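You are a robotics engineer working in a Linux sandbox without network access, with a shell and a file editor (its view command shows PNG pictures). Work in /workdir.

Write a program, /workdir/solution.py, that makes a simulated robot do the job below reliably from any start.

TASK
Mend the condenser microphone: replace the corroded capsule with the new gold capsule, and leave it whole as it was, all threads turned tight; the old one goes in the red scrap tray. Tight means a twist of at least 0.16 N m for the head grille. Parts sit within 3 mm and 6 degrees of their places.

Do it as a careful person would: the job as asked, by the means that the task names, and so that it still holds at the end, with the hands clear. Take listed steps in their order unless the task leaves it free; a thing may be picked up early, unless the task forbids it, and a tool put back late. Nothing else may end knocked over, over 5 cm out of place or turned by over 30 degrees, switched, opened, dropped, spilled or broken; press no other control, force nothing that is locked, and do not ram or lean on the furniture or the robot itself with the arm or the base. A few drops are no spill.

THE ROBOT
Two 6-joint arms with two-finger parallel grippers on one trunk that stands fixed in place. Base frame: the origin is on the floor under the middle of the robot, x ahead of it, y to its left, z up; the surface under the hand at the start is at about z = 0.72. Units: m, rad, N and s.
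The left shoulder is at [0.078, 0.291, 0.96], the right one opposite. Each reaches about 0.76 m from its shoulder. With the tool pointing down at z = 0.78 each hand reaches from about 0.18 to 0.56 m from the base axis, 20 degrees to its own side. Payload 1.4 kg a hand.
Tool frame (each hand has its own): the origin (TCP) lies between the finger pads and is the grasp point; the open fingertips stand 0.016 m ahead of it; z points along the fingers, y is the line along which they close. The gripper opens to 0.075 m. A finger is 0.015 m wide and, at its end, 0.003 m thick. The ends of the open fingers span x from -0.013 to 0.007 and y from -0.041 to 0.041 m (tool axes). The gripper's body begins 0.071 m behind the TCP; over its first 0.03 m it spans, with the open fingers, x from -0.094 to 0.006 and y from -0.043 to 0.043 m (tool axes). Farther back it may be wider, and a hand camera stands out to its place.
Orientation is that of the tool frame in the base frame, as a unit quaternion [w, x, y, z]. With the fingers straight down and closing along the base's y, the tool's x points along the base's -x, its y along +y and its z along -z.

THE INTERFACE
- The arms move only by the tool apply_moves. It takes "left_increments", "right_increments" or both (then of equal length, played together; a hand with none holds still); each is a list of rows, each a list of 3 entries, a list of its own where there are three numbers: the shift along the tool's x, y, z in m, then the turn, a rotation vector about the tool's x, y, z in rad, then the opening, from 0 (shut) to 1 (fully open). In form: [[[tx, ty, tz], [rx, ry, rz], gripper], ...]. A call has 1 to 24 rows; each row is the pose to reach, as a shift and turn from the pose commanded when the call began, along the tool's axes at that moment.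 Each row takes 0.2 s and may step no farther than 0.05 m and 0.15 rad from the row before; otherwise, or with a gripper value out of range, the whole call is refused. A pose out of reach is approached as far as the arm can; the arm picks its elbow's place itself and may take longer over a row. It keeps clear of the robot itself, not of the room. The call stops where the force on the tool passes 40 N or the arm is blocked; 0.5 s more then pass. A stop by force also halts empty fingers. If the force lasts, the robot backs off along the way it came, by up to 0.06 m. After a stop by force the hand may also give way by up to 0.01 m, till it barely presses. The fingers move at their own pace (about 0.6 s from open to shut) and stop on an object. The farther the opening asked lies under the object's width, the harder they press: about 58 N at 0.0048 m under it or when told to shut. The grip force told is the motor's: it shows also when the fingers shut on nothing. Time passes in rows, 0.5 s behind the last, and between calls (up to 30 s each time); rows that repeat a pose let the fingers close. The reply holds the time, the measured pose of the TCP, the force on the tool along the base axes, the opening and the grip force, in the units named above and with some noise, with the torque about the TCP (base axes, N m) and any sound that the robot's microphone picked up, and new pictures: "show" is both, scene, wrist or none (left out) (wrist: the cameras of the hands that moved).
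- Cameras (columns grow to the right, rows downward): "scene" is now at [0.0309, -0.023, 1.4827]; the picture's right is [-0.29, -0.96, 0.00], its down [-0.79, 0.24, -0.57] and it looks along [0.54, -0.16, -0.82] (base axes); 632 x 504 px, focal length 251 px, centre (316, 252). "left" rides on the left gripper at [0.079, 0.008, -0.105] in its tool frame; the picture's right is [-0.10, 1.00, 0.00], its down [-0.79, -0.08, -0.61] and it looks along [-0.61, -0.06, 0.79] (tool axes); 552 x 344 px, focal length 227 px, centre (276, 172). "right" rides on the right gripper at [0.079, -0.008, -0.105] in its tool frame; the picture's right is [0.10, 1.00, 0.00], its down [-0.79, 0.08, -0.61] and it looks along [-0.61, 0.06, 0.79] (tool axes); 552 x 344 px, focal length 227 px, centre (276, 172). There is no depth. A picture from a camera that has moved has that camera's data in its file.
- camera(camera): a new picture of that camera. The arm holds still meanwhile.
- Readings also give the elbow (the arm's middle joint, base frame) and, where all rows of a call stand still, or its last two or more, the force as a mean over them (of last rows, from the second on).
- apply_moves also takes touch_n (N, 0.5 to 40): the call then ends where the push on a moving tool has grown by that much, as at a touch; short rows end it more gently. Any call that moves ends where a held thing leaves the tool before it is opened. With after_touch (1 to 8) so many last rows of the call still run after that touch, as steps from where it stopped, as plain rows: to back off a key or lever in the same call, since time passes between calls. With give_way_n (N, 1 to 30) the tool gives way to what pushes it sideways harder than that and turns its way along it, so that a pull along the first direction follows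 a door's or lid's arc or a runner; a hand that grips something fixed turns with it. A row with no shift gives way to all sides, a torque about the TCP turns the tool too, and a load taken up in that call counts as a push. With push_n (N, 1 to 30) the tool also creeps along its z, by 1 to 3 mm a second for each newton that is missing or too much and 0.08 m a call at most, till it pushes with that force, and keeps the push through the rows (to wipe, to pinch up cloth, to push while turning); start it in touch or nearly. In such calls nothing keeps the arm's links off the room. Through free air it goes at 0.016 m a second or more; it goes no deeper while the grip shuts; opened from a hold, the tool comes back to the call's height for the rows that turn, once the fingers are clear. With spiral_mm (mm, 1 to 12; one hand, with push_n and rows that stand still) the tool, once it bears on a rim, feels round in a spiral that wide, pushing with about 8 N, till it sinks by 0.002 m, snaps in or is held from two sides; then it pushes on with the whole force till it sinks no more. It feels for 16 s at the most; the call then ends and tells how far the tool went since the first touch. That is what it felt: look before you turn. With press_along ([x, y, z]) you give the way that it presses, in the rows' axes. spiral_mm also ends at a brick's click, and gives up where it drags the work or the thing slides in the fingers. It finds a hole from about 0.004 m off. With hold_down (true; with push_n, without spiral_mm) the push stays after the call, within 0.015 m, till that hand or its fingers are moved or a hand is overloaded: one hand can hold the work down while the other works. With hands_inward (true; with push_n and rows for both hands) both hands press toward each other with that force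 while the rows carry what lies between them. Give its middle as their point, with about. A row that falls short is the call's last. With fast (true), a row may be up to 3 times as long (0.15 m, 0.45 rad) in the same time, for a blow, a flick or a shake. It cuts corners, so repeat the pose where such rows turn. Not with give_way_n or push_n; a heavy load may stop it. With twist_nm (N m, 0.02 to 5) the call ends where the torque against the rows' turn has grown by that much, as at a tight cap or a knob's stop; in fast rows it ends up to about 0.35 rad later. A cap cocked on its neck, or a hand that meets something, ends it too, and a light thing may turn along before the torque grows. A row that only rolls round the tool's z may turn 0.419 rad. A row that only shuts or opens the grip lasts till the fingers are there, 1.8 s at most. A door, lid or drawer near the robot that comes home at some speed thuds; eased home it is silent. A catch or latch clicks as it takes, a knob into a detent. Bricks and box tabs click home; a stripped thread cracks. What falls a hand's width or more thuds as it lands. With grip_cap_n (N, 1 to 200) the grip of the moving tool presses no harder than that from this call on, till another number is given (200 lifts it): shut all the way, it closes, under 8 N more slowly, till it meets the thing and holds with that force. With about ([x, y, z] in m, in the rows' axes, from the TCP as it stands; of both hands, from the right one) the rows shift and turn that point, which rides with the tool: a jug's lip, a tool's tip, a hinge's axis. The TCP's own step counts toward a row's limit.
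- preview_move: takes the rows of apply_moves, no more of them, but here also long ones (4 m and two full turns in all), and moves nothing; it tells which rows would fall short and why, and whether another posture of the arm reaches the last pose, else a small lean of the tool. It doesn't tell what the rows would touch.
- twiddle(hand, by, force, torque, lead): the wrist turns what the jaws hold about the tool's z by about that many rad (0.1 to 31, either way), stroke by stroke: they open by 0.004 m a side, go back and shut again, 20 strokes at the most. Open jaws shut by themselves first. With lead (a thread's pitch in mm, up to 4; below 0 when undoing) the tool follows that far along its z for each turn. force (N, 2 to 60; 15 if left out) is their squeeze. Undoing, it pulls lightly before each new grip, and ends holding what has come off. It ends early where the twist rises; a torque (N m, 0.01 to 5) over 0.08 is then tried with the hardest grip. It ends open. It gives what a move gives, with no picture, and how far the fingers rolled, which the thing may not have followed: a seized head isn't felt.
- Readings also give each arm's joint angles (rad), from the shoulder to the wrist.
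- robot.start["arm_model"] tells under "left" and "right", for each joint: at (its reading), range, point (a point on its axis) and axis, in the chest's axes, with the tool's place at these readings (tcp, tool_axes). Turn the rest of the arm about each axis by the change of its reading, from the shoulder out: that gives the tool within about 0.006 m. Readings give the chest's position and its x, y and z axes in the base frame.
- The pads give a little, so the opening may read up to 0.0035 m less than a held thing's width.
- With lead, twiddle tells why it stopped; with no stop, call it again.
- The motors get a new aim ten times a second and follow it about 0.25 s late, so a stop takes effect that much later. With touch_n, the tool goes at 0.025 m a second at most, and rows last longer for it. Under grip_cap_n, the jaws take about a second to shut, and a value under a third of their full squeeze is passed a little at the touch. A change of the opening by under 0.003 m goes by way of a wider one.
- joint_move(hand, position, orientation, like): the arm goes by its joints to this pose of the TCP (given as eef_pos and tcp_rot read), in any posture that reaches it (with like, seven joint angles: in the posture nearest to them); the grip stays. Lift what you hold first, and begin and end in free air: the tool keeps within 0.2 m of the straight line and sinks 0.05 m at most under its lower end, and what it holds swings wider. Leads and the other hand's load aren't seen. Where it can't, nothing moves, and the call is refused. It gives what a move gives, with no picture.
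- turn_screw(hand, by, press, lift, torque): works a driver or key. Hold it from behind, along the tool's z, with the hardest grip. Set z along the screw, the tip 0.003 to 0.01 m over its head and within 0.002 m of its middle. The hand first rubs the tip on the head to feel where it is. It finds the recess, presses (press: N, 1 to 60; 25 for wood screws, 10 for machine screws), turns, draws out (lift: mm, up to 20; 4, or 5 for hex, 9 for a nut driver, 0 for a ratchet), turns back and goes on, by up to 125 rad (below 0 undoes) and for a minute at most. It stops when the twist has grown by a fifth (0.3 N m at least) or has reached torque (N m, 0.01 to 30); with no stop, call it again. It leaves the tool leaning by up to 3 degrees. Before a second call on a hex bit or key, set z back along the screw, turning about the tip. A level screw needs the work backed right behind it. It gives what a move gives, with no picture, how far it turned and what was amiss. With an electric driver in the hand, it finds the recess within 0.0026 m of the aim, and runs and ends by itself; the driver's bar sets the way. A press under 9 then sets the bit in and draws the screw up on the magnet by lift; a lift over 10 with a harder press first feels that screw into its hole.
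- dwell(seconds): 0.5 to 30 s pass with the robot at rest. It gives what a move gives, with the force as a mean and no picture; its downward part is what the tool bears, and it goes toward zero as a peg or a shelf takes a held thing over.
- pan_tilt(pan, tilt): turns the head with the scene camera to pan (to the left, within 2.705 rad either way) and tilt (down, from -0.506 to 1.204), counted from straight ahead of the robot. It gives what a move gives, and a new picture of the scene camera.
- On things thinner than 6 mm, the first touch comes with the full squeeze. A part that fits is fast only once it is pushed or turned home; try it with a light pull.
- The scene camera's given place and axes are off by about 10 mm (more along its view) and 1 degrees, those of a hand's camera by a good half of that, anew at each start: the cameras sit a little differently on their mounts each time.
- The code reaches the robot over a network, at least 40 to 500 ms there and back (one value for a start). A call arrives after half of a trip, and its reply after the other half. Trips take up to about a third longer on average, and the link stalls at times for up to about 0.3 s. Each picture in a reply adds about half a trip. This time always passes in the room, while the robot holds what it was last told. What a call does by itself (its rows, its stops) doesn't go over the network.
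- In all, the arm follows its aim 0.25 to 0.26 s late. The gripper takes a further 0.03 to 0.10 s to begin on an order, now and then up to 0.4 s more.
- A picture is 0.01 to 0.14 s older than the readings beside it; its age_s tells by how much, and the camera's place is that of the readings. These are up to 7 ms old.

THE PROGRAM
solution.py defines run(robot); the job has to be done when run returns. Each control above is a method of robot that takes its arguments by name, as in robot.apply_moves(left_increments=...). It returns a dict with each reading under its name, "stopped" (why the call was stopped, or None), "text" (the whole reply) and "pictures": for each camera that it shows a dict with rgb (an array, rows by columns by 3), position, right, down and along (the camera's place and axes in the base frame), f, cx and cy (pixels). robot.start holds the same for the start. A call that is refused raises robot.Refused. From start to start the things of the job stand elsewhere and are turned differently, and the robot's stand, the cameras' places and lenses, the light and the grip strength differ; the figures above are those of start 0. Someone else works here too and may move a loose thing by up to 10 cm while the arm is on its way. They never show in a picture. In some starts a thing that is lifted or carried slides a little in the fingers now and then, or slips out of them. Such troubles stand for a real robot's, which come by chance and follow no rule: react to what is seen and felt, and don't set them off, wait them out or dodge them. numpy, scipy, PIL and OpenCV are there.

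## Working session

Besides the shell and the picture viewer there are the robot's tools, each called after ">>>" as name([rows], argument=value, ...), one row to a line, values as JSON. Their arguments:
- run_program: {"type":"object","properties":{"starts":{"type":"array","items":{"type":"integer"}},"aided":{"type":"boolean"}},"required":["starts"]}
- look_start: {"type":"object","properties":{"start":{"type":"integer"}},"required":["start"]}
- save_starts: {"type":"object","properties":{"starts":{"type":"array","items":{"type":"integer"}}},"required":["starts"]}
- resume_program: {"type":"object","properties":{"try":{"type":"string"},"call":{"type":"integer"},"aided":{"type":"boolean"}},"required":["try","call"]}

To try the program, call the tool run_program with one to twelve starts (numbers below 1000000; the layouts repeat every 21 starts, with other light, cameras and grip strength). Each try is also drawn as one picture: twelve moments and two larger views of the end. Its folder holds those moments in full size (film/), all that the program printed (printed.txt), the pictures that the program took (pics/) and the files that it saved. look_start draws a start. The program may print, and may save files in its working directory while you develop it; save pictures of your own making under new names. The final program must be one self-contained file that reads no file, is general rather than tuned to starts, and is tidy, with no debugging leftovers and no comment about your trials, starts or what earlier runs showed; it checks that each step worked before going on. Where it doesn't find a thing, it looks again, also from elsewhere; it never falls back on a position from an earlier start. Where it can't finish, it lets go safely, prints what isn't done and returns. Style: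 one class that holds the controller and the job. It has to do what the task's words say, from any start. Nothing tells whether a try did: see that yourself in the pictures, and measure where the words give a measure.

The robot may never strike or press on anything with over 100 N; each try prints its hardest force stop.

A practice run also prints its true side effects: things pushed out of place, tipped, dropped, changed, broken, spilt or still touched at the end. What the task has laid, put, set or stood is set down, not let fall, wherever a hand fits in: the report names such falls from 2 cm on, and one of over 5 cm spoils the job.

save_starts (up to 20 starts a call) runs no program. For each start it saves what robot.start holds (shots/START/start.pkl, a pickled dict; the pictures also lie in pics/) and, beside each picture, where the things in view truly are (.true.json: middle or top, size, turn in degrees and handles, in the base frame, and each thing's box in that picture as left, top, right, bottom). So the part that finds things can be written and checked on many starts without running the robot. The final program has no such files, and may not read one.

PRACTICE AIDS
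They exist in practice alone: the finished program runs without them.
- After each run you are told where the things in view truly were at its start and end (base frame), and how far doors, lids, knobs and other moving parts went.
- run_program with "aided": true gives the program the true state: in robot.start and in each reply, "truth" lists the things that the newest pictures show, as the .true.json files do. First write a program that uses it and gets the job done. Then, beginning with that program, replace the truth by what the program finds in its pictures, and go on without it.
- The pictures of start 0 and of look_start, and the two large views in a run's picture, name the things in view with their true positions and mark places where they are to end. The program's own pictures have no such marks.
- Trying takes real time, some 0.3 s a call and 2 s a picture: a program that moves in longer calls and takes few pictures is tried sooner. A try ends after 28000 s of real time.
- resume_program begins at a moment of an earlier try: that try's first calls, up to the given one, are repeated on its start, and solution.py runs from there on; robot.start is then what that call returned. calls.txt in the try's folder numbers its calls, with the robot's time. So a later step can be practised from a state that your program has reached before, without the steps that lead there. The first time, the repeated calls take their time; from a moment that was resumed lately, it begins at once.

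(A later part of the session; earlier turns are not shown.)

```bash
cd /workdir && cat sol/70_job.py
```

```text
    # ------------------------------------------------------------------ picking and placing

    def come_down(self, arm, q, rise, pivot=np.zeros(3)):
        """Glide in to these readings from about rise before them."""
        self.glide(arm, self.way_out(arm, q, rise, pivot)[::-1])

    def lift(self, arm, rise, upward=False):
        self.glide(arm, self.way_out(arm, self.joints(arm), rise, upward=upward)[1:])

    def reach_for(self, arm, thing, hold):
        q = self.solve(arm, *self.tool_pose(thing.p, thing.R, hold))
        if q is None:
            raise self.Setback(f"the {thing.name} is out of reach")
        return q

    def grasp(self, arm, thing):
        self.set_grip(arm, 0, thing.squeeze)
        if abs(self.state[arm.side + "_width"] - thing.width) > 0.0045:
            raise self.Setback(f"the fingers did not close on the {thing.name}")

    def take(self, arm, thing):
        """Note that the thing is now in the hand."""
        p, R = self.pose(arm)
        arm.hold = arm.grasped = Record(p=(thing.p - p) @ R, R=R.T @ thing.R, support=1.0)
        arm.load, arm.felt, thing.on = thing, np.zeros(3), "hand"

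    def let_go(self, arm, on, width):
        self.relax(arm)
        thing, pose = arm.load, self.held(arm, *self.pose(arm))
        thing.p, thing.R, thing.on, arm.load = pose.p, pose.R, on, None
        self.set_grip(arm, width)

    def close_on(self, arm, thing, hold, rise):
        """Come in over a thing, correct by sight and grasp it; a disc on edge or a lying grille is too unclear from close by."""
        clear = thing.R[2, 2] > 0.9 if thing is self.grille else thing.width > 0.02
        self.go(arm, self.way_out(arm, self.reach_for(arm, thing, hold), rise, hold.p)[-1], thing.opening)
        self.confirm(arm, thing)
        self.come_down(arm, self.reach_for(arm, thing, hold), rise, hold.p)
        for _ in range(3 if clear else 0):
            view = self.confirm(arm, thing)
            q = self.reach_for(arm, thing, hold)
            if np.linalg.norm(((thing.p - view.tool_p) @ view.tool_R - hold.p) * [0.8, 1, 0.7]) < 0.002:
                break
            self.settle(arm, q, 0.0018, 2)
        self.grasp(arm, thing)

    def pick(self, arm, thing, hold):
        rise = 0.075 if thing is self.grille else 0.06
        thing.width, thing.opening = hold.width, hold.opening
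        self.close_on(arm, thing, hold, rise)
        self.take(arm, thing)
        self.lift(arm, rise)
        self.look(arm)

    def draw_near(self, arm):
        """Lift the microphone by its grille and stand it a little nearer."""
        out = bearing(self.mic.p - arm.points[0])
        points = self.obstacles(arm, self.mic).data
        low = cKDTree(points[points[:, 2] < self.level + 0.026])
        shift = max((-0.03 * heading(out + angle) for angle in (0, 0.4, -0.4, 0.8, -0.8)),
                    key=lambda shift: min(low.query(self.mic.p + shift)[0], 0.07))
        self.close_on(arm, self.grille, Record(p=np.array([-0.008, 0, -0.006]), R=tool_axes(out, 0.45).T), 0.075)
        q, before = self.joints(arm), self.pose(arm)[0]
        J = self.chain(arm, q)[2]
        up, over = (np.linalg.lstsq(J, np.r_[way, 0, 0, 0], rcond=None)[0] for way in (0.012 * UP, shift))
        up += MIC_WEIGHT * J[2] / STIFFNESS
        self.draws += 1
        self.glide(arm, np.vstack([np.linspace(q + a, q + b, 11)[1:] for a, b in ((0, up), (up, up + over), (up + over, over))]))
        self.relax(arm)
        self.put(self.mic, Record(p=self.mic.p + (self.pose(arm)[0] - before) * [1, 1, 0], R=self.mic.R))
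        self.set_grip(arm, FULL_OPEN)
        self.lift(arm, 0.075)
        self.confirm(arm, self.mic)

    def choose_plan(self, thing, goals):
        """The left arm's plan, unless it is poor and the right arm has a clearly better one; None if neither will do.

        The right arm works on the microphone only where that is easy for it."""
        left = self.plan(self.left, thing, goals)
        if left and left.cost < 2.5:
            return left
        right = self.plan(self.arms["right"], thing, goals)
        if not right or (thing.on == "mic" and right.cost + self.doubt > 1.5):
            return left
        return right if not left or right.cost + 1.5 < left.cost else left

    def bring(self, thing, goals, finish):
        """One leg of bringing a thing to one of its goals; finish(arm, goals) puts it there."""
        if thing.on != "hand":
            plan = self.choose_plan(thing, goals)
            if plan is None:
                (plan, goals), finish = self.plan_halfway(thing, goals), self.set_down
            self.take_over(plan.arm)
            self.pick(plan.arm, thing, plan.hold)
        arm = self.carrier()
        if arm.hold.support < FAIR_FIT or not self.best_goal(arm, thing, arm.hold, thing.width, goals, self.obstacles(arm)):
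            goals, finish = self.aside, self.set_down
        finish(arm, goals)

    def goal_for(self, arm, goals):
        goal = self.best_goal(arm, arm.load, arm.hold, arm.load.width, goals, self.obstacles(arm))
        if goal is None:
            raise self.Setback(f"the {arm.load.name} cannot be put down as it is held")
        return goal

    def hover(self, arm, goals, rise):
        self.go(arm, self.way_out(arm, self.goal_for(arm, goals).q, rise)[-1])

    def land(self, arm, goals, on):
        """Lower the load until it rests, let go and rise."""
        goal = self.goal_for(arm, goals)
        self.come_down(arm, self.way_out(arm, goal.q, 0.007)[-1], 0.045)
        self.look(arm)
        load = self.held(arm, *self.pose(arm))
        gap = (load.p + load.shape.skin @ load.R.T)[:, 2].min() - (goal.p + load.shape.skin @ goal.R.T)[:, 2].min()
        self.lower(arm, max(gap, 0) + 0.003)
        self.let_go(arm, on, min(arm.load.opening, arm.load.width + 0.02))
        self.lift(arm, 0.075)

    def set_down(self, arm, goals):
        thing = arm.load
        self.hover(arm, goals, 0.055)
        self.land(arm, goals, "table")
        thing.R = turn(UP * bearing(thing.R[:, 0])) if thing.R[2, 2] > 0.98 else thing.R
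        self.confirm(arm, thing)

    def scrap(self, arm, goals):
        """Lay the corroded capsule in the tray, and see that it lies there."""
        self.hover(arm, goals, 0.07)
        before = self.tray.p
        if not self.search_tray([self.look(arm)]) or np.linalg.norm(self.tray.p - before) > 0.025:
            self.find_tray()
            raise self.Setback("the scrap tray is not where it was")
        self.land(arm, goals, "lost")
        self.set_grip(arm, FULL_OPEN)
        if self.lies_in_tray([self.look(arm)]):
            self.old.on, self.old.p, self.old.home = "tray", None, True

    # ------------------------------------------------------------------ fitting parts to the microphone

    def latched(self):
        """Whether a capsule was last heard to snap in rather than to pop out."""
        return self.heard.rfind("snap") > self.heard.rfind("pop")

    def off_axis(self, arm, q=None):
        """Where the foot of the load is in the microphone's own axes."""
        p, R = self.pose(arm, q)
        return (p + R @ self.foot(arm) - self.mic.p) @ self.mic.R

    def entry_joints(self, arm, goal, entry):
        """The readings at which the load, turned as at the goal, has its foot on the axis at the height entry."""
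        p = self.mic.p + self.mic.R[:, 2] * entry - goal.R[:, 2] * arm.load.shape.skin[:, 2].min()
        q = self.solve(arm, *self.tool_pose(p, goal.R, arm.hold), goal.q)
        return goal.q if q is None else q

    def entry_miss(self, arm, entry):
        """By how much the foot would miss the axis if the shoulder alone lowered it to the height entry."""
        q = self.joints(arm)
        for _ in range(3):
            q[1] += (self.off_axis(arm, q)[2] - entry) / self.lever(arm, q)
        return self.off_axis(arm, q)[:2]

    def trim(self, arm, entry):
        """Take out the last of the miss with the wrist alone."""
        wrist = np.array([0, 0, 0, 1, 1, 0])
        for _ in range(5):
            miss, q = self.entry_miss(arm, entry), self.joints(arm)
            if np.linalg.norm(miss) < 0.0009:
                break
            steps = np.array([(self.off_axis(arm, q + 0.001 * np.eye(6)[k]) - self.off_axis(arm, q)) / 0.001 for k in (1, 3, 4)])
            change = np.linalg.solve(steps.T, -np.r_[miss, 0.0])
            target = q + np.r_[0, 0, 0, change[1:], 0]
            self.shake_in(arm, np.where(wrist, target + (arm.command - q + arm.droop) / 2, arm.command), wrist)

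    def line_up(self, arm, goals, entry):
        """Hold the load a little over the height entry, so that the shoulder will lower it onto the axis."""
        goal = self.goal_for(arm, goals)
        for _ in range(3):
            q = self.entry_joints(arm, goal, entry)
            self.settle(arm, q - SHOULDER * 0.009 / self.lever(arm, q), 0.002, 2)
            self.confirm(arm, self.mic)
            goal = goal if arm.load is self.grille else self.goal_for(arm, goals)
            twist = rotvec_of(self.held(arm, *self.pose(arm)).R.T @ goal.R)
            if (np.linalg.norm(self.entry_miss(arm, entry)) < 0.003 and self.off_axis(arm)[2] > entry + 0.003
                    and np.linalg.norm(twist * [1, 1, arm.load is not self.grille]) < 0.035):
                break
        if arm.hold.support < FAIR_FIT:
            raise self.Setback(f"the {arm.load.name} cannot be made out in the fingers")
        self.trim(arm, entry)

    def approach_mic(self, arm, goals, rise, entry):
        """Look down on the microphone from above it, then bring the load near the height entry."""
        p, R = self.pose(arm, self.way_out(arm, self.goal_for(arm, goals).q, rise)[-1])
        lean = np.arccos(-R[2, 2])
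        if lean > 0.6:
            steep = turn(unit(cross(UP, R[:, 2])) * (lean - 0.4)) @ R
            stance = self.stance(arm, p + 0.01 * UP, steep, arm.load.width, self.obstacles(arm))
            if stance:
                self.go(arm, stance.q)
                self.confirm(arm, self.mic)
        self.hover(arm, goals, rise)
        if lean <= 0.6:
            self.confirm(arm, self.mic)
        q = self.entry_joints(arm, self.goal_for(arm, goals), entry)
        self.come_down(arm, self.way_out(arm, q, 0.011)[-1], rise - 0.018)

    def enter(self, arm, goals, entry):
        """Lower the load's foot along the axis until it is in past the height entry, or rests on the rim."""
        self.line_up(arm, goals, entry)
        self.lower(arm, self.off_axis(arm)[2] - entry + 0.006)

    def push_home(self, arm):
        for force in (4, 6, 9):
            self.press(arm, force)
            if self.latched() or self.off_axis(arm)[2] > SOCKET_TOP - 0.002:
                break
        return self.latched()

    def distrust_hold(self, arm, reason):
        """Have the load set down and taken anew."""
        arm.hold.support = 0.0
        raise self.Setback(reason)

    def plug_in(self, arm, goals):
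        """Press the gold capsule into the socket until it snaps in, and see that it faces the front.

        Where it goes in but jams, it is held askew: the hand is pitched differently for the next push."""
        def pitched(_, thing, hold):
            return [(cost, p, R @ hold.R.T @ turn([0, pitches[0], 0]) @ hold.R) for cost, p, R in goals(arm, thing, hold)]

        pitches = [0.0, -0.06, 0.06, -0.11, 0.11, 0.0]
        self.approach_mic(arm, goals, 0.045, SOCKET_TOP)
        for _ in range(5):
            self.enter(arm, pitched, SOCKET_TOP)
            if self.off_axis(arm)[2] > SOCKET_TOP - 0.004:
                self.press(arm, 2)
                self.wiggle(arm)
            if self.push_home(arm):
                break
            if self.off_axis(arm)[2] < SOCKET_TOP - 0.004:
                pitches.pop(0)
            self.lift(arm, 0.014)
            self.confirm(arm, self.mic)
        else:
            self.distrust_hold(arm, "the gold capsule does not go into its socket")
        self.let_go(arm, "mic", self.gold.opening)
        self.lift(arm, 0.04)
        self.confirm(arm, self.gold)
        turned = wrap(bearing(self.gold.R[:, 1]) - self.facing, np.pi)
        self.gold.home = abs(turned) < 0.07

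    def put_on(self, arm, goals):
        """Set the grille on the boss, and keep hold of it until its thread has caught.

        Where it does not catch, the height at which it met the rim tells how far off it was along the camera's ray."""
        self.approach_mic(arm, goals, 0.075, BOSS_TOP)
        for attempt in range(3):
            self.enter(arm, goals, BOSS_TOP)
            self.press(arm, 5)
            height, ray = self.off_axis(arm)[2], self.foot(arm) - arm.camera_at
            if attempt or height > THREAD_START - 0.001:
                self.press(arm, 2)
                self.wiggle(arm)
                self.press(arm, 5)
            self.press(arm, 5)
            self.wound, start = 0.0, arm.command[5]
            binds = self.screw(arm, max(start - 1.5, -1.95), twist_nm=TIGHT)["stopped"]
            if not self.comes_free(arm, 6.5 if binds else 4.5):
                return self.let_go(arm, "thread", FULL_OPEN)
            self.roll(arm, start)
            arm.felt = arm.felt + np.clip(0.7 * (height - BOSS_TOP), -0.003, 0.003) * ray / ray[2]
        self.distrust_hold(arm, "the grille does not go onto its thread")

    # ------------------------------------------------------------------ the thread

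    def turning_joints(self, arm):
        """The readings, at no roll, that put the wrist's roll axis on the microphone's."""
        R = tool_axes(bearing(self.mic.p - arm.points[0]))
        q = self.solve(arm, self.mic.p + self.mic.R[:, 2] * GRILLE_SEAT - R @ ROLL_AXIS, R)
        if q is None:
            raise self.Trouble("the microphone stands out of reach")
        return q * (1 - ROLL)

    def off_grille(self, arm):
        """How far the wrist's roll axis is from its place for turning the grille."""
        p, R = self.pose(arm)
        return p + R @ ROLL_AXIS - self.mic.p - self.mic.R[:, 2] * GRILLE_SEAT

    def straddle(self, arm):
        """Bring the open fingers round the grille on the microphone."""
        if np.linalg.norm(self.off_grille(arm)) > 0.015:
            self.take_over(arm)
            self.go(arm, self.way_out(arm, self.turning_joints(arm), 0.075, ROLL_AXIS)[-1], FULL_OPEN)
            self.confirm(arm, self.grille)
            self.come_down(arm, self.turning_joints(arm), 0.075, ROLL_AXIS)
        else:
            self.swing(arm, 0.0)
        self.confirm(arm, self.mic)
        self.settle(arm, self.turning_joints(arm))

    def roll(self, arm, angle, step=0.138, **options):
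        """Turn the wrist alone, to this angle."""
        count = 1 + int(abs(angle - arm.command[5]) / step)
        path = np.linspace(arm.command, arm.command * (1 - ROLL) + ROLL * angle, count + 1)[1:]
        return self.play(arm, path, about=ROLL_AXIS.tolist(), **options)

    def screw(self, arm, angle, *arguments, **options):
        """Roll with the grille in the fingers, keeping count of how far it is on its thread."""
        before = self.joints(arm)[5]
        reply = self.roll(arm, angle, *arguments, **options)
        self.wound += before - self.joints(arm)[5]
        return reply

    def swing(self, arm, angle):
        if arm.grip < 1:
            self.set_grip(arm, FULL_OPEN)
        self.roll(arm, angle, 0.35, fast=True)

    def grip_anew(self, arm, angle):
        self.swing(arm, angle)
        if np.linalg.norm(self.off_grille(arm) / [0.006, 0.006, 0.003]) > 1:
            self.settle(arm, self.turning_joints(arm) + ROLL * angle, 0.0015, 2)
        self.grasp(arm, self.grille)

    def comes_free(self, arm, force):
        """Pull the grille straight up, by the shoulder and the wrist, with about this force; tell whether it follows."""
        self.relax(arm)
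        rest, height = arm.command, self.off_grille(arm)[2]
        _, R, J, _ = self.chain(arm, rest)
        way, foot = np.zeros(6), R @ (ROLL_AXIS + [0, 0, 0.033])
        way[[1, 3]] = np.linalg.lstsq((J[:3] + cross(J[3:].T, foot).T)[:, [1, 3]], UP, rcond=None)[0]
        spring = STIFFNESS[1] * way[1] ** 2
        for pull in np.arange(1, 13) * max(1.2 / spring, 0.0025):
            self.play(arm, [rest + FRICTION * np.sign(way) + way * pull] * 2)
            rise = self.off_grille(arm)[2] - height
            if rise > 0.009:
                return True
            if (pull - rise) * spring > force:
                break
        self.play(arm, [rest] * 2)
        return False

    def unscrew(self):
        """Undo the grille stroke by stroke until it follows a pull, and lift it off over the capsule."""
        arm = self.left
        while self.draws < 4 and self.range_to(arm, self.mic.p) > EASY_REACH + 0.012 * (self.draws > 0):
            self.draw_near(arm)
        self.straddle(arm)
        self.wound, self.jammed = min(self.wound, THREAD_TURN), False
        for stroke in range(12):
            self.grip_anew(arm, -1.9)
            guard = dict(twist_nm=TIGHT) if stroke and self.wound < 5 else {}
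            if self.wound < 1.3:
                self.screw(arm, 0.0, **guard)
                start = self.off_grille(arm)
                if self.comes_free(arm, 6.5):
                    break
            self.screw(arm, 1.9, **guard)
        else:
            raise self.Trouble("the grille does not come off")
        self.grille.p, self.grille.R = self.mic.p + UP * self.grille.seat + self.off_grille(arm) - start, np.eye(3)
        self.take(arm, self.grille)
        self.lift(arm, 0.066 - (self.off_grille(arm) - start)[2])
        self.confirm(arm, self.old if self.old.on == "mic" else self.mic)
        if self.facing is None:
            self.facing = bearing(self.old.R[:, 1])

    def screw_down(self):
        """Turn the grille home: briskly while its thread runs free, slowly near the end."""
        arm, tight = self.left, False
        self.straddle(arm)
        while not tight and self.wound < THREAD_TURN + 3:
            if arm.grip == 1 or arm.command[5] < -1.6:
                self.grip_anew(arm, 1.65)
            free = THREAD_TURN - 0.6 - self.wound
            span, step, limit = (free, 0.138, 0.25) if free > 0.2 else (0.85, 0.036, 0.13)
            stopped = self.screw(arm, max(self.joints(arm)[5] - span, -1.65), step, twist_nm=limit)["stopped"]
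            if stopped or self.wound > THREAD_TURN + 0.2:
                tight = self.tighten(arm)
        self.swing(arm, 0.0)
        self.lift(arm, 0.075)
        view = self.look(arm)
        self.jammed = not tight or (self.track(self.mic, view) and self.track_rider(self.grille, view)
                                    and (self.grille.p - self.mic.p) @ self.mic.R[:, 2] > GRILLE_SEAT + 0.0025)
        if self.jammed:
            raise self.Setback("the grille is not tight on its seat")
        self.grille.home = True

    def tighten(self, arm):
        """Wind the wrist's spring up against the grille in small steps, and tell whether it came tight.

        The hand bears down a little meanwhile, so that the microphone holds still on the table."""
        self.press(arm, 3)
        firm = 0
        for _ in range(13):
            self.screw(arm, self.joints(arm)[5] - 0.097)
            self.play(arm, [arm.command])
            twist = STIFFNESS[5] * (self.joints(arm)[5] - arm.command[5] - FRICTION[5])
            firm += twist > TIGHT and self.wound > THREAD_TURN - 0.3
            if not 0.1 < twist < DEAD_STOP or firm == 8:
                break
        self.relax(arm)
        return twist >= DEAD_STOP or firm == 8

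    # ------------------------------------------------------------------ the job

    def survey(self):
        """Calibrate the left hand, and find the things and the free room on the table from its pictures."""
        right = self.arms["right"]
        self.travel(right, self.park_joints(right))
        for rise in (0.0, 0.04):
            views = self.calibrate(self.left, rise)
            fit = self.sight_mic(views)
            if fit:
                break
        else:
            raise self.Trouble("the microphone cannot be found")
        self.put(self.mic, fit)
        self.level = self.mic.p[2]
        self.grille.p, self.old.p = self.mic.p + UP * GRILLE_SEAT, self.mic.p + UP * CAPSULE_SEAT
        self.note_facing(views)
        guess = self.search(self.gold, views)
        if guess:
            self.put(self.gold, guess)
        self.search_tray(views)
        self.map_table(self.left, views)

    def advance(self):
        """Find what has gone astray, then do what the job needs next."""
        for thing in self.things:
            if thing.on == "lost" and (thing is self.mic or not self.carrier()):
                self.find(thing)
        if self.tray.p is None:
            self.find_tray()
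        self.gold.home &= self.latched()
        if self.grille.on == "thread" and self.gold.home and not self.jammed:
            self.screw_down()
        elif self.grille.on == "thread":
            self.unscrew()
        elif self.gold.home:
            self.bring(self.grille, self.on_boss, self.put_on)
        elif self.grille.on in ("hand", "mic"):
            self.bring(self.grille, self.aside, self.set_down)
        elif not self.old.home:
            self.bring(self.old, self.in_tray, self.scrap)
        else:
            self.bring(self.gold, self.in_socket, self.plug_in)

    def retreat(self):
        """Take a hand that is down among the things up and out of them; after a stop, read its command off anew."""
        for arm in self.arms.values():
            arm.droop = DROOP
            if not arm.load and arm.grip < 0.1:
                self.set_grip(arm, FULL_OPEN)
            for upward in (False, True):
                depth = self.level + 0.2 - self.pose(arm)[0][2]
                if depth > 0.01:
                    self.lift(arm, depth if upward else min(depth, 0.06), upward)
            if arm.jolted:
                self.shake_in(arm, arm.command)
                arm.command, arm.jolted = self.joints(arm) + arm.droop, False

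    def stand_clear(self):
        """Put down whatever is still held, and park the arms."""
        self.retreat()
        if self.carrier():
            self.set_down(self.carrier(), self.aside)
        for arm in self.arms.values():
            if arm.calibrated:
                self.go(arm, self.park_joints(arm), FULL_OPEN)

    def work(self):
        """Do the job step by step, trying again after setbacks."""
        self.survey()
        setbacks = 0
        for _ in range(40):
            try:
                if self.doubt:
                    self.retreat()
                self.advance()
                self.doubt = 0
            except self.Setback as setback:
                self.doubt, setbacks = self.doubt + 0.5, setbacks + 1
                if self.doubt > 3 or setbacks > 12:
                    raise
                print(f"Trying again: {setback}.")
            if self.grille.home:
                return

    def completes(self, step):
        try:
            step()
        except (self.Trouble, self.robot.Refused, ValueError) as trouble:
            print(f"Stopping: {trouble}.")
            return False
        return True

    def mend(self):
        self.completes(self.work)
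        if not any(self.completes(self.stand_clear) for _ in range(3)):
            print("Not done: the hands are not clear.")
        for thing, task in ((self.old, "in the scrap tray"), (self.gold, "seated"), (self.grille, "screwed back on tight")):
            print(f"The {thing.name} is {task}." if thing.home else f"Not done: the {thing.name} is not {task}.")
```

```bash
cd /workdir && cat sol/00_head.py sol/20_motion.py
```

```text
"""Mend the condenser microphone: swap its corroded capsule for the gold one."""
import time
from types import SimpleNamespace as Record

import cv2
import numpy as np
from scipy import ndimage
from scipy.optimize import least_squares
from scipy.spatial import cKDTree
from scipy.spatial.transform import Rotation

UP = np.array([0.0, 0.0, 1.0])
TABLE = 0.72
FULL_OPEN = 0.075
JOINTS = [0, 1, 3, 4, 5, 6]
# How far friction lets each joint rest from its command (rad).
FRICTION = np.array([0.008, 0.025, 0.024, 0.027, 0.019, 0.017])
# How far the command must lead the readings to bear the arm's own weight, until that has been measured.
DROOP = np.array([0, -0.005, -0.006, 0, 0, 0])
STIFFNESS = np.array([75.0, 75.0, 75.0, 10.0, 10.0, 10.0])
SHOULDER, ROLL = np.eye(6)[1], np.eye(6)[5]
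# Signs with which the joints' dithers largely cancel at the tool.
DITHER = np.array([1, 1, -1, 1, 1, 1])
FINGERTIP = np.array([0.003, 0.0395, 0.016])
# Tool poses (x, y, z, yaw, lean) of the left hand for its calibration; mirrored for the right.
SURVEY = [(0.27, 0.22, 0.97, -0.2, 0.15), (0.30, 0.05, 0.99, -0.3, 0.5), (0.36, 0.03, 0.97, 0.6, 0.3),
          (0.46, 0.08, 0.99, 0.1, 0.65), (0.47, 0.16, 0.97, -0.6, 0.4), (0.36, 0.20, 1.05, -0.9, 0.7),
          (0.35, 0.14, 0.98, 0.1, 0.75), (0.32, 0.28, 1.05, 0.5, 0.7), (0.43, 0.30, 0.97, 0.4, 0.3),
          (0.48, 0.36, 0.99, -0.3, 0.7), (0.42, 0.42, 0.97, -0.9, 0.35), (0.30, 0.42, 0.98, -0.7, 0.6),
          (0.25, 0.45, 0.98, 0.0, 0.2)]
LOOKOUTS = [[SURVEY[0], SURVEY[2], SURVEY[10]], [(0.3, 0.1, 0.96, 1.0, 0.1), (0.3, 0.4, 0.96, -1.3, 0.0), SURVEY[1]],
            [SURVEY[4], SURVEY[8], SURVEY[12]]]
# The wrist rolls about a line this far beside the TCP, so the grille is turned there.
ROLL_AXIS = np.array([-0.044, 0.0, -0.009])

# Outline of one finger, y counted from its pad, and of the gripper's body (tool axes).
FINGER = np.array([(0.005, 0, 0.016), (0.005, 0.003, 0.016), (-0.003, 0, 0.016), (0.006, 0.017, -0.045),
                   (0.006, 0.028, -0.066), (-0.02, 0, -0.003), (-0.094, 0, -0.07)])
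PALM = np.array([(x, y, z) for x in (-0.094, 0.008) for y in (-0.046, 0.046) for z in (-0.11, -0.063)])

# Brightness, yellowness and glitter of the surfaces, the table's being (1, 0, 0); a mirror's edges are not used.
TONES = dict(table=(1.0, 0, 0), black=(0.33, 0, 0), green=(0.36, 0, 0), mesh=(0.4, 0, 0), steel=(0.85, 0, 0),
             band=(0.7, 0, 0), dome=(0.9, 0, 1), white=(1.05, 0, 0), gold=(0.75, 0.7, 0), brass=(0.4, 0.35, 0),
             hole=(0.45, 0.1, 0), mirror=(np.nan, 0, 0))
# Things are made of frustums: surface (or side/ends), radius at each end, and the ends (a number is a height on the axis).
BODY = [("black", 0.0458, 0.0458, 0.0023, 0.0138), ("black", 0.0302, 0.0302, 0.0138, 0.0407),
        ("steel/mirror", 0.026, 0.026, 0.0407, 0.098), ("black", 0.0262, 0.0262, 0.0824, 0.086),
        ("gold", 0.0227, 0.0227, 0.098, 0.1037), ("gold", 0.0227, 0.0222, 0.1037, 0.1049),
        ("white", 0.0113, 0.0113, 0.1049, 0.113), ("hole", 0.0064, 0.0064, 0.113, 0.1131)]
# Corners of the knob on the microphone's side, with x toward its front.
KNOB = np.array([(x, y, z) for x in (-0.008, 0.008) for y in (0.046, 0.058) for z in (0.027, 0.043)])
GRILLE = [("band", 0.0265, 0.0265, -0.0333, -0.0196), ("mesh", 0.0265, 0.0263, -0.0196, 0.0215),
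          ("band", 0.0263, 0.0258, 0.0215, 0.0307), ("dome", 0.0258, 0.0258, 0.0307, 0.0308)]
STEM = [("gold", 0.0055, 0.0055, -0.0315, -0.0241), ("black", 0.0097, 0.0097, -0.0241, -0.021),
        ("black", 0.0097, 0.005, -0.021, -0.015)]
DISC = (0.01665, 0.01665, (0, -0.0041, 0), (0, 0.0041, 0))
# Heights over the table of the middles of the screwed-down grille and of the seated capsule's disc.
GRILLE_SEAT, CAPSULE_SEAT = 0.1313, 0.1378
WHOLE = BODY[:4] + [(name, first, last, low + GRILLE_SEAT, high + GRILLE_SEAT) for name, first, last, low, high in GRILLE]
# Ways to rest on the table: height of the thing's origin, its tilt, and how many headings look different.
CAPSULE_RESTS = [(0.0317, (0, 0, 0), 8), (0.0068, (1.70, 0, 0), 16), (0.01685, (0, 1.21, 0), 16)]
GRILLE_RESTS = [(0.0333, (0, 0, 0), 1), (0.0265, (np.pi / 2, 0, 0), 16), (0.0333, (np.pi, 0, 0), 1)]
# The height of the grille's foot where it meets the boss, and where it sits on the start of the thread.
BOSS_TOP, THREAD_START = 0.105, 0.1033
SOCKET_TOP, THREAD_TURN = 0.113, 6 * np.pi
# Twists (N m): one that counts as tight, with a margin over what is asked, and one that only the thread's end bears.
TIGHT, DEAD_STOP = 0.25, 0.55
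# The microphone's weight (N), and the farthest from the shoulder that the wrist stands upright over it with ease.
MIC_WEIGHT, EASY_REACH = 11.5, 0.493
TRAY = np.array([0.13, 0.11, 0.025])

# The share of a thing's edges that a picture must show for the thing to count as seen.
FAIR_FIT = 0.47
# The most seconds spent on one search for a place to change grips.
PONDER = 30
CELL = 0.004
GRID = np.stack(np.meshgrid(np.arange(0.16, 0.8, CELL), np.arange(-0.56, 0.68, CELL), [0.0], indexing="ij"), -1)[:, :, 0]


def unit(v):
    v = np.asarray(v, float)
    return v / np.maximum(np.linalg.norm(v, axis=-1, keepdims=True), 1e-12)


def wrap(angle, period=2 * np.pi):
    return (angle + period / 2) % period - period / 2


def ramp(value, zero, one):
    return np.clip((value - zero) / (one - zero), 0, 1)


def lattice(*axes):
    return np.stack(np.meshgrid(*axes, indexing="ij"), -1).reshape(-1, len(axes))


def cross(a, b):
    return np.stack([a[..., 1] * b[..., 2] - a[..., 2] * b[..., 1],
                     a[..., 2] * b[..., 0] - a[..., 0] * b[..., 2],
                     a[..., 0] * b[..., 1] - a[..., 1] * b[..., 0]], -1)


def turn(rotvec):
    return cv2.Rodrigues(np.array(rotvec, float))[0]


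def rotvec_of(matrix):
    return Rotation.from_matrix(matrix).as_rotvec()


def heading(angle):
    return np.array([np.cos(angle), np.sin(angle), 0.0])


def bearing(v):
    return np.arctan2(v[1], v[0])


def wires(corners, count=5):
    """Points along all lines between the corners."""
    return np.vstack([np.linspace(a, b, count) for i, a in enumerate(corners) for b in corners[:i]])


def tool_axes(yaw, lean=0.0, roll=0.0):
    """Fingers down, leaning by lean toward the heading yaw; the camera trails on the other side."""
    return turn([0, 0, yaw]) @ turn([0, -lean, 0]) @ np.diag([-1.0, 1.0, -1.0]) @ turn([0, 0, roll])


FINGER_WIRES, PALM_WIRES = wires(FINGER), wires(PALM, 4)


class MicrophoneMender:
    """Controller for the two soft arms, and the repair job done with them."""

    class Trouble(Exception):
        """The job cannot go on."""

    class Setback(Trouble):
        """A step went wrong; what is known has been updated, and it may be tried again."""

    def __init__(self, robot):
        self.robot = robot
        self.state = robot.start
        self.arms = {side: self.make_arm(side) for side in ("left", "right")}
        self.left = self.arms["left"]
        self.mic = self.make_thing("microphone", BODY, "dark", [(0.0, (0, 0, 0), 1)], heart=0.012)
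        self.grille = self.make_thing("grille", GRILLE, "dark", GRILLE_RESTS, heart=-0.024, on="thread", width=0.05, squeeze=30,
                                      opening=0.075, seat=THREAD_START + 0.0333, play=(0.0005, 0.01, 0.015, 0.01))
        self.old, self.gold = (
            self.make_thing(name, STEM + [(colour,) + DISC], stain, CAPSULE_RESTS, on=on, width=0.0325, squeeze=200,
                            opening=0.054, seat=CAPSULE_SEAT, play=(0.004, 0.06, 0.1, 0.012))
            for name, colour, stain, on in (("corroded capsule", "green", "dark", "mic"),
                                            ("gold capsule", "brass/gold", "gold", "lost")))
        self.things = [self.mic, self.grille, self.old, self.gold]
        self.tray = Record(p=None, R=None)
        self.level = TABLE
        self.table = self.bare = np.ones(GRID.shape[:2], bool)
        self.clutter = np.zeros((0, 3))
        self.facing = None
        self.wound, self.jammed, self.draws = THREAD_TURN, False, 0
        self.heard = ""
        self.doubt = 0
        self.random = np.random.default_rng(0)

    # ------------------------------------------------------------------ motion

    def call(self, name, **arguments):
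        reply = getattr(self.robot, name)(**arguments)
        if "left_eef_pos" in reply:
            self.state = reply
        self.heard += str(reply.get("heard", ""))
        return reply

    def play(self, arm, path, grip=None, show=None, **options):
        """Command these joint angles row by row. grip is one opening, or one for each row."""
        grips = np.broadcast_to(arm.grip if grip is None else grip, len(path))
        path = np.clip(path, arm.limits[:, 0] + 0.003, arm.limits[:, 1] - 0.003)
        longest = np.array([0.045, 0.14]) * (3 if options.get("fast") else 1)
        steps, about = [], np.array(options.get("about", np.zeros(3)))
        for before, q, opening in zip(np.vstack([arm.command, path]), path, grips):
            speed = self.chain(arm, (before + q) / 2)[2] @ (q - before)
            count = 1 + int(np.max(np.linalg.norm(speed.reshape(2, 3), axis=1) / longest))
            steps += [(part, float(opening)) for part in np.linspace(before, q, count + 1)[1:]]
        while steps:
            p0, R0 = self.chain(arm, arm.command)[:2]
            rows = []
            for q, opening in steps[:24]:
                p, R = self.chain(arm, q)[:2]
                rows.append([(R0.T @ (p + R @ about - p0) - about).tolist(), rotvec_of(R0.T @ R).tolist(), opening])
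            steps = steps[24:]
            if show and not steps:
                options["show"] = show
            reply = self.call("apply_moves", **{arm.side + "_increments": rows}, **options)
            arm.command, arm.grip = q, opening
            halted = reply["stopped"] or any("out of reach" in key for key in reply)
            if halted:
                arm.command, arm.jolted = self.joints(arm), "twist_nm" not in options
            if arm.load and (reply[arm.side + "_width"] < 0.004 or "left the tool" in str(halted)):
                thing, arm.load = arm.load, None
                thing.p, thing.on = self.pose(arm)[0] * [1, 1, 0] + UP * self.level, "lost"
                raise self.Setback(f"the {thing.name} slipped out of the fingers")
            if halted and "twist_nm" in options:
                break
            if halted:
                raise self.Setback(f"the {arm.side} arm was stopped: {reply['stopped'] or 'a pose was out of reach'}")
        return reply

    def sweep(self, arm, corners, step=0.035):
        """Rows along a joint path from the present command, eased at both ends."""
        corners = np.vstack([arm.command, corners])
        lengths = [0.0]
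        for a, b in zip(corners, corners[1:]):
            speeds = [self.chain(arm, a + (b - a) * t)[2] @ (b - a) for t in (0.0, 0.5, 1.0)]
            lengths.append(1e-6 + max(max(np.linalg.norm(v[:3]) / step, np.linalg.norm(v[3:]) / (3.5 * step)) for v in speeds))
        along = np.cumsum(lengths)
        pace = np.ones(int(along[-1]) + 3)
        pace[[0, -1]] = 0.5
        marks = np.cumsum(pace) / pace.sum() * along[-1]
        return np.array([np.interp(marks, along, column) for column in corners.T]).T

    def travel(self, arm, corners, step=0.035, hold=2, **options):
        path = self.sweep(arm, corners, step)
        return self.play(arm, np.vstack([path] + [path[-1]] * hold), **options)

    def shake_in(self, arm, q, chosen=1):
        """Come to rest at a command with a fading dither, which takes the chosen joints' friction out."""
        sizes = np.linspace(1.5, 0.7, 20) * np.tile([1, 1, -1, -1], 5)
        self.play(arm, [q + FRICTION * DITHER * chosen * size for size in sizes] + [q, q], fast=True)

    def settle(self, arm, q, tolerance=0.001, tries=3):
        """Bring the joint readings to q."""
        for _ in range(tries):
            self.shake_in(arm, q + arm.droop)
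            miss = q - self.joints(arm)
            arm.droop = np.clip(arm.droop + 0.6 * miss, -0.05, 0.05)
            gap = self.chain(arm, q)[2] @ miss
            if np.linalg.norm(gap[:3] * [1, 1, 0.4]) < tolerance and np.linalg.norm(gap[3:]) < 8 * tolerance:
                break

    def glide(self, arm, path, hold=2, **options):
        """Follow joint readings closely, each joint led by its own friction."""
        path = np.vstack([self.joints(arm), path])
        lead = 0.9 * FRICTION * np.tanh(np.diff(path, axis=0) / 0.002)
        rows = path[1:] + arm.droop + lead
        return self.play(arm, np.vstack([rows] + [rows[-1]] * hold + [path[-1] + arm.droop]), **options)

    def set_grip(self, arm, width, force=None, **options):
        if force:
            options["grip_cap_n"] = force
        return self.play(arm, [arm.command] * (4 if width == 0 else 2), np.clip(width / FULL_OPEN, 0, 1), **options)

    def way_out(self, arm, q, rise, pivot=np.zeros(3), spacing=0.01, upward=False):
        """Joint readings that lift a load, or draw the empty hand back; it leans about the pivot to spare its reach."""
        p, R = self.pose(arm, q)
        way = UP if upward or arm.load else -R[:, 2]
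        pivot = self.foot(arm) if arm.load else pivot
        lean = np.r_[0, 0, 0, unit(cross(p - arm.points[0], UP))]
        low, high = np.minimum(arm.limits[:, 0] + 0.04, q), np.maximum(arm.limits[:, 1] - 0.04, q)
        low[2], path = min(0.8, q[2]), [q]
        for height in np.linspace(0, rise, 2 + int(rise / spacing))[1:]:
            for _ in range(3):
                p_now, R_now, J, _ = self.chain(arm, q + arm.offsets)
                J[:3] += cross(J[3:].T, R_now @ pivot).T
                gap = np.r_[p + way * height + (R - R_now) @ pivot - arm.shift - p_now, rotvec_of(R @ R_now.T)]
                step, tip = np.linalg.solve(J.T @ J + 1e-7 * np.eye(6), J.T @ np.c_[gap, lean]).T
                needs = (np.clip(q + step, low, high) - q - step) / (tip + 1e-9)
                q = np.clip(q + step + tip * np.clip(needs[2:4].max(), 0, 0.5), low, high)
            path.append(q)

    @staticmethod
    def foot(arm):
        """The middle of the load's lower end, in the tool's axes."""
        return arm.hold.p + arm.hold.R[:, 2] * arm.load.shape.skin[:, 2].min()

    def lever(self, arm, q):
        """How far the tool sinks for each radian of the shoulder."""
        return -self.chain(arm, q)[2][2, 1]

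    def lower(self, arm, depth):
        """Sink by the shoulder alone, so that the other joints stay where friction holds them."""
        q = self.joints(arm)
        start, end = (arm.command + SHOULDER * (q[1] + arm.droop[1] + lead - arm.command[1])
                      for lead in (0.7 * FRICTION[1], FRICTION[1] + depth / self.lever(arm, q)))
        self.play(arm, np.vstack([np.linspace(start, end, 2 + int(depth / 0.003)), end]))

    def press(self, arm, force):
        """Push straight down with about this force on what the tool rests on."""
        q = self.joints(arm)
        give = -force * self.chain(arm, q)[2][2] / STIFFNESS
        end = q + arm.droop + give + SHOULDER * FRICTION
        self.play(arm, np.vstack([np.linspace(arm.command, end, 6)[1:], end]))

    def wiggle(self, arm):
        """Stir the tool round in a small spiral by the wrist."""
        centre, angles = arm.command, np.arange(20) * np.pi / 3
        sizes = FRICTION[3:5] + np.linspace(0.003, 0.018, 20)[:, None]
        rows = np.tile(centre, (22, 1))
        rows[:20, 3:5] += sizes * np.c_[np.cos(angles), np.sin(angles)]
        self.play(arm, rows, fast=True)

    def relax(self, arm):
        self.play(arm, [self.joints(arm) + arm.droop] * 2)
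```

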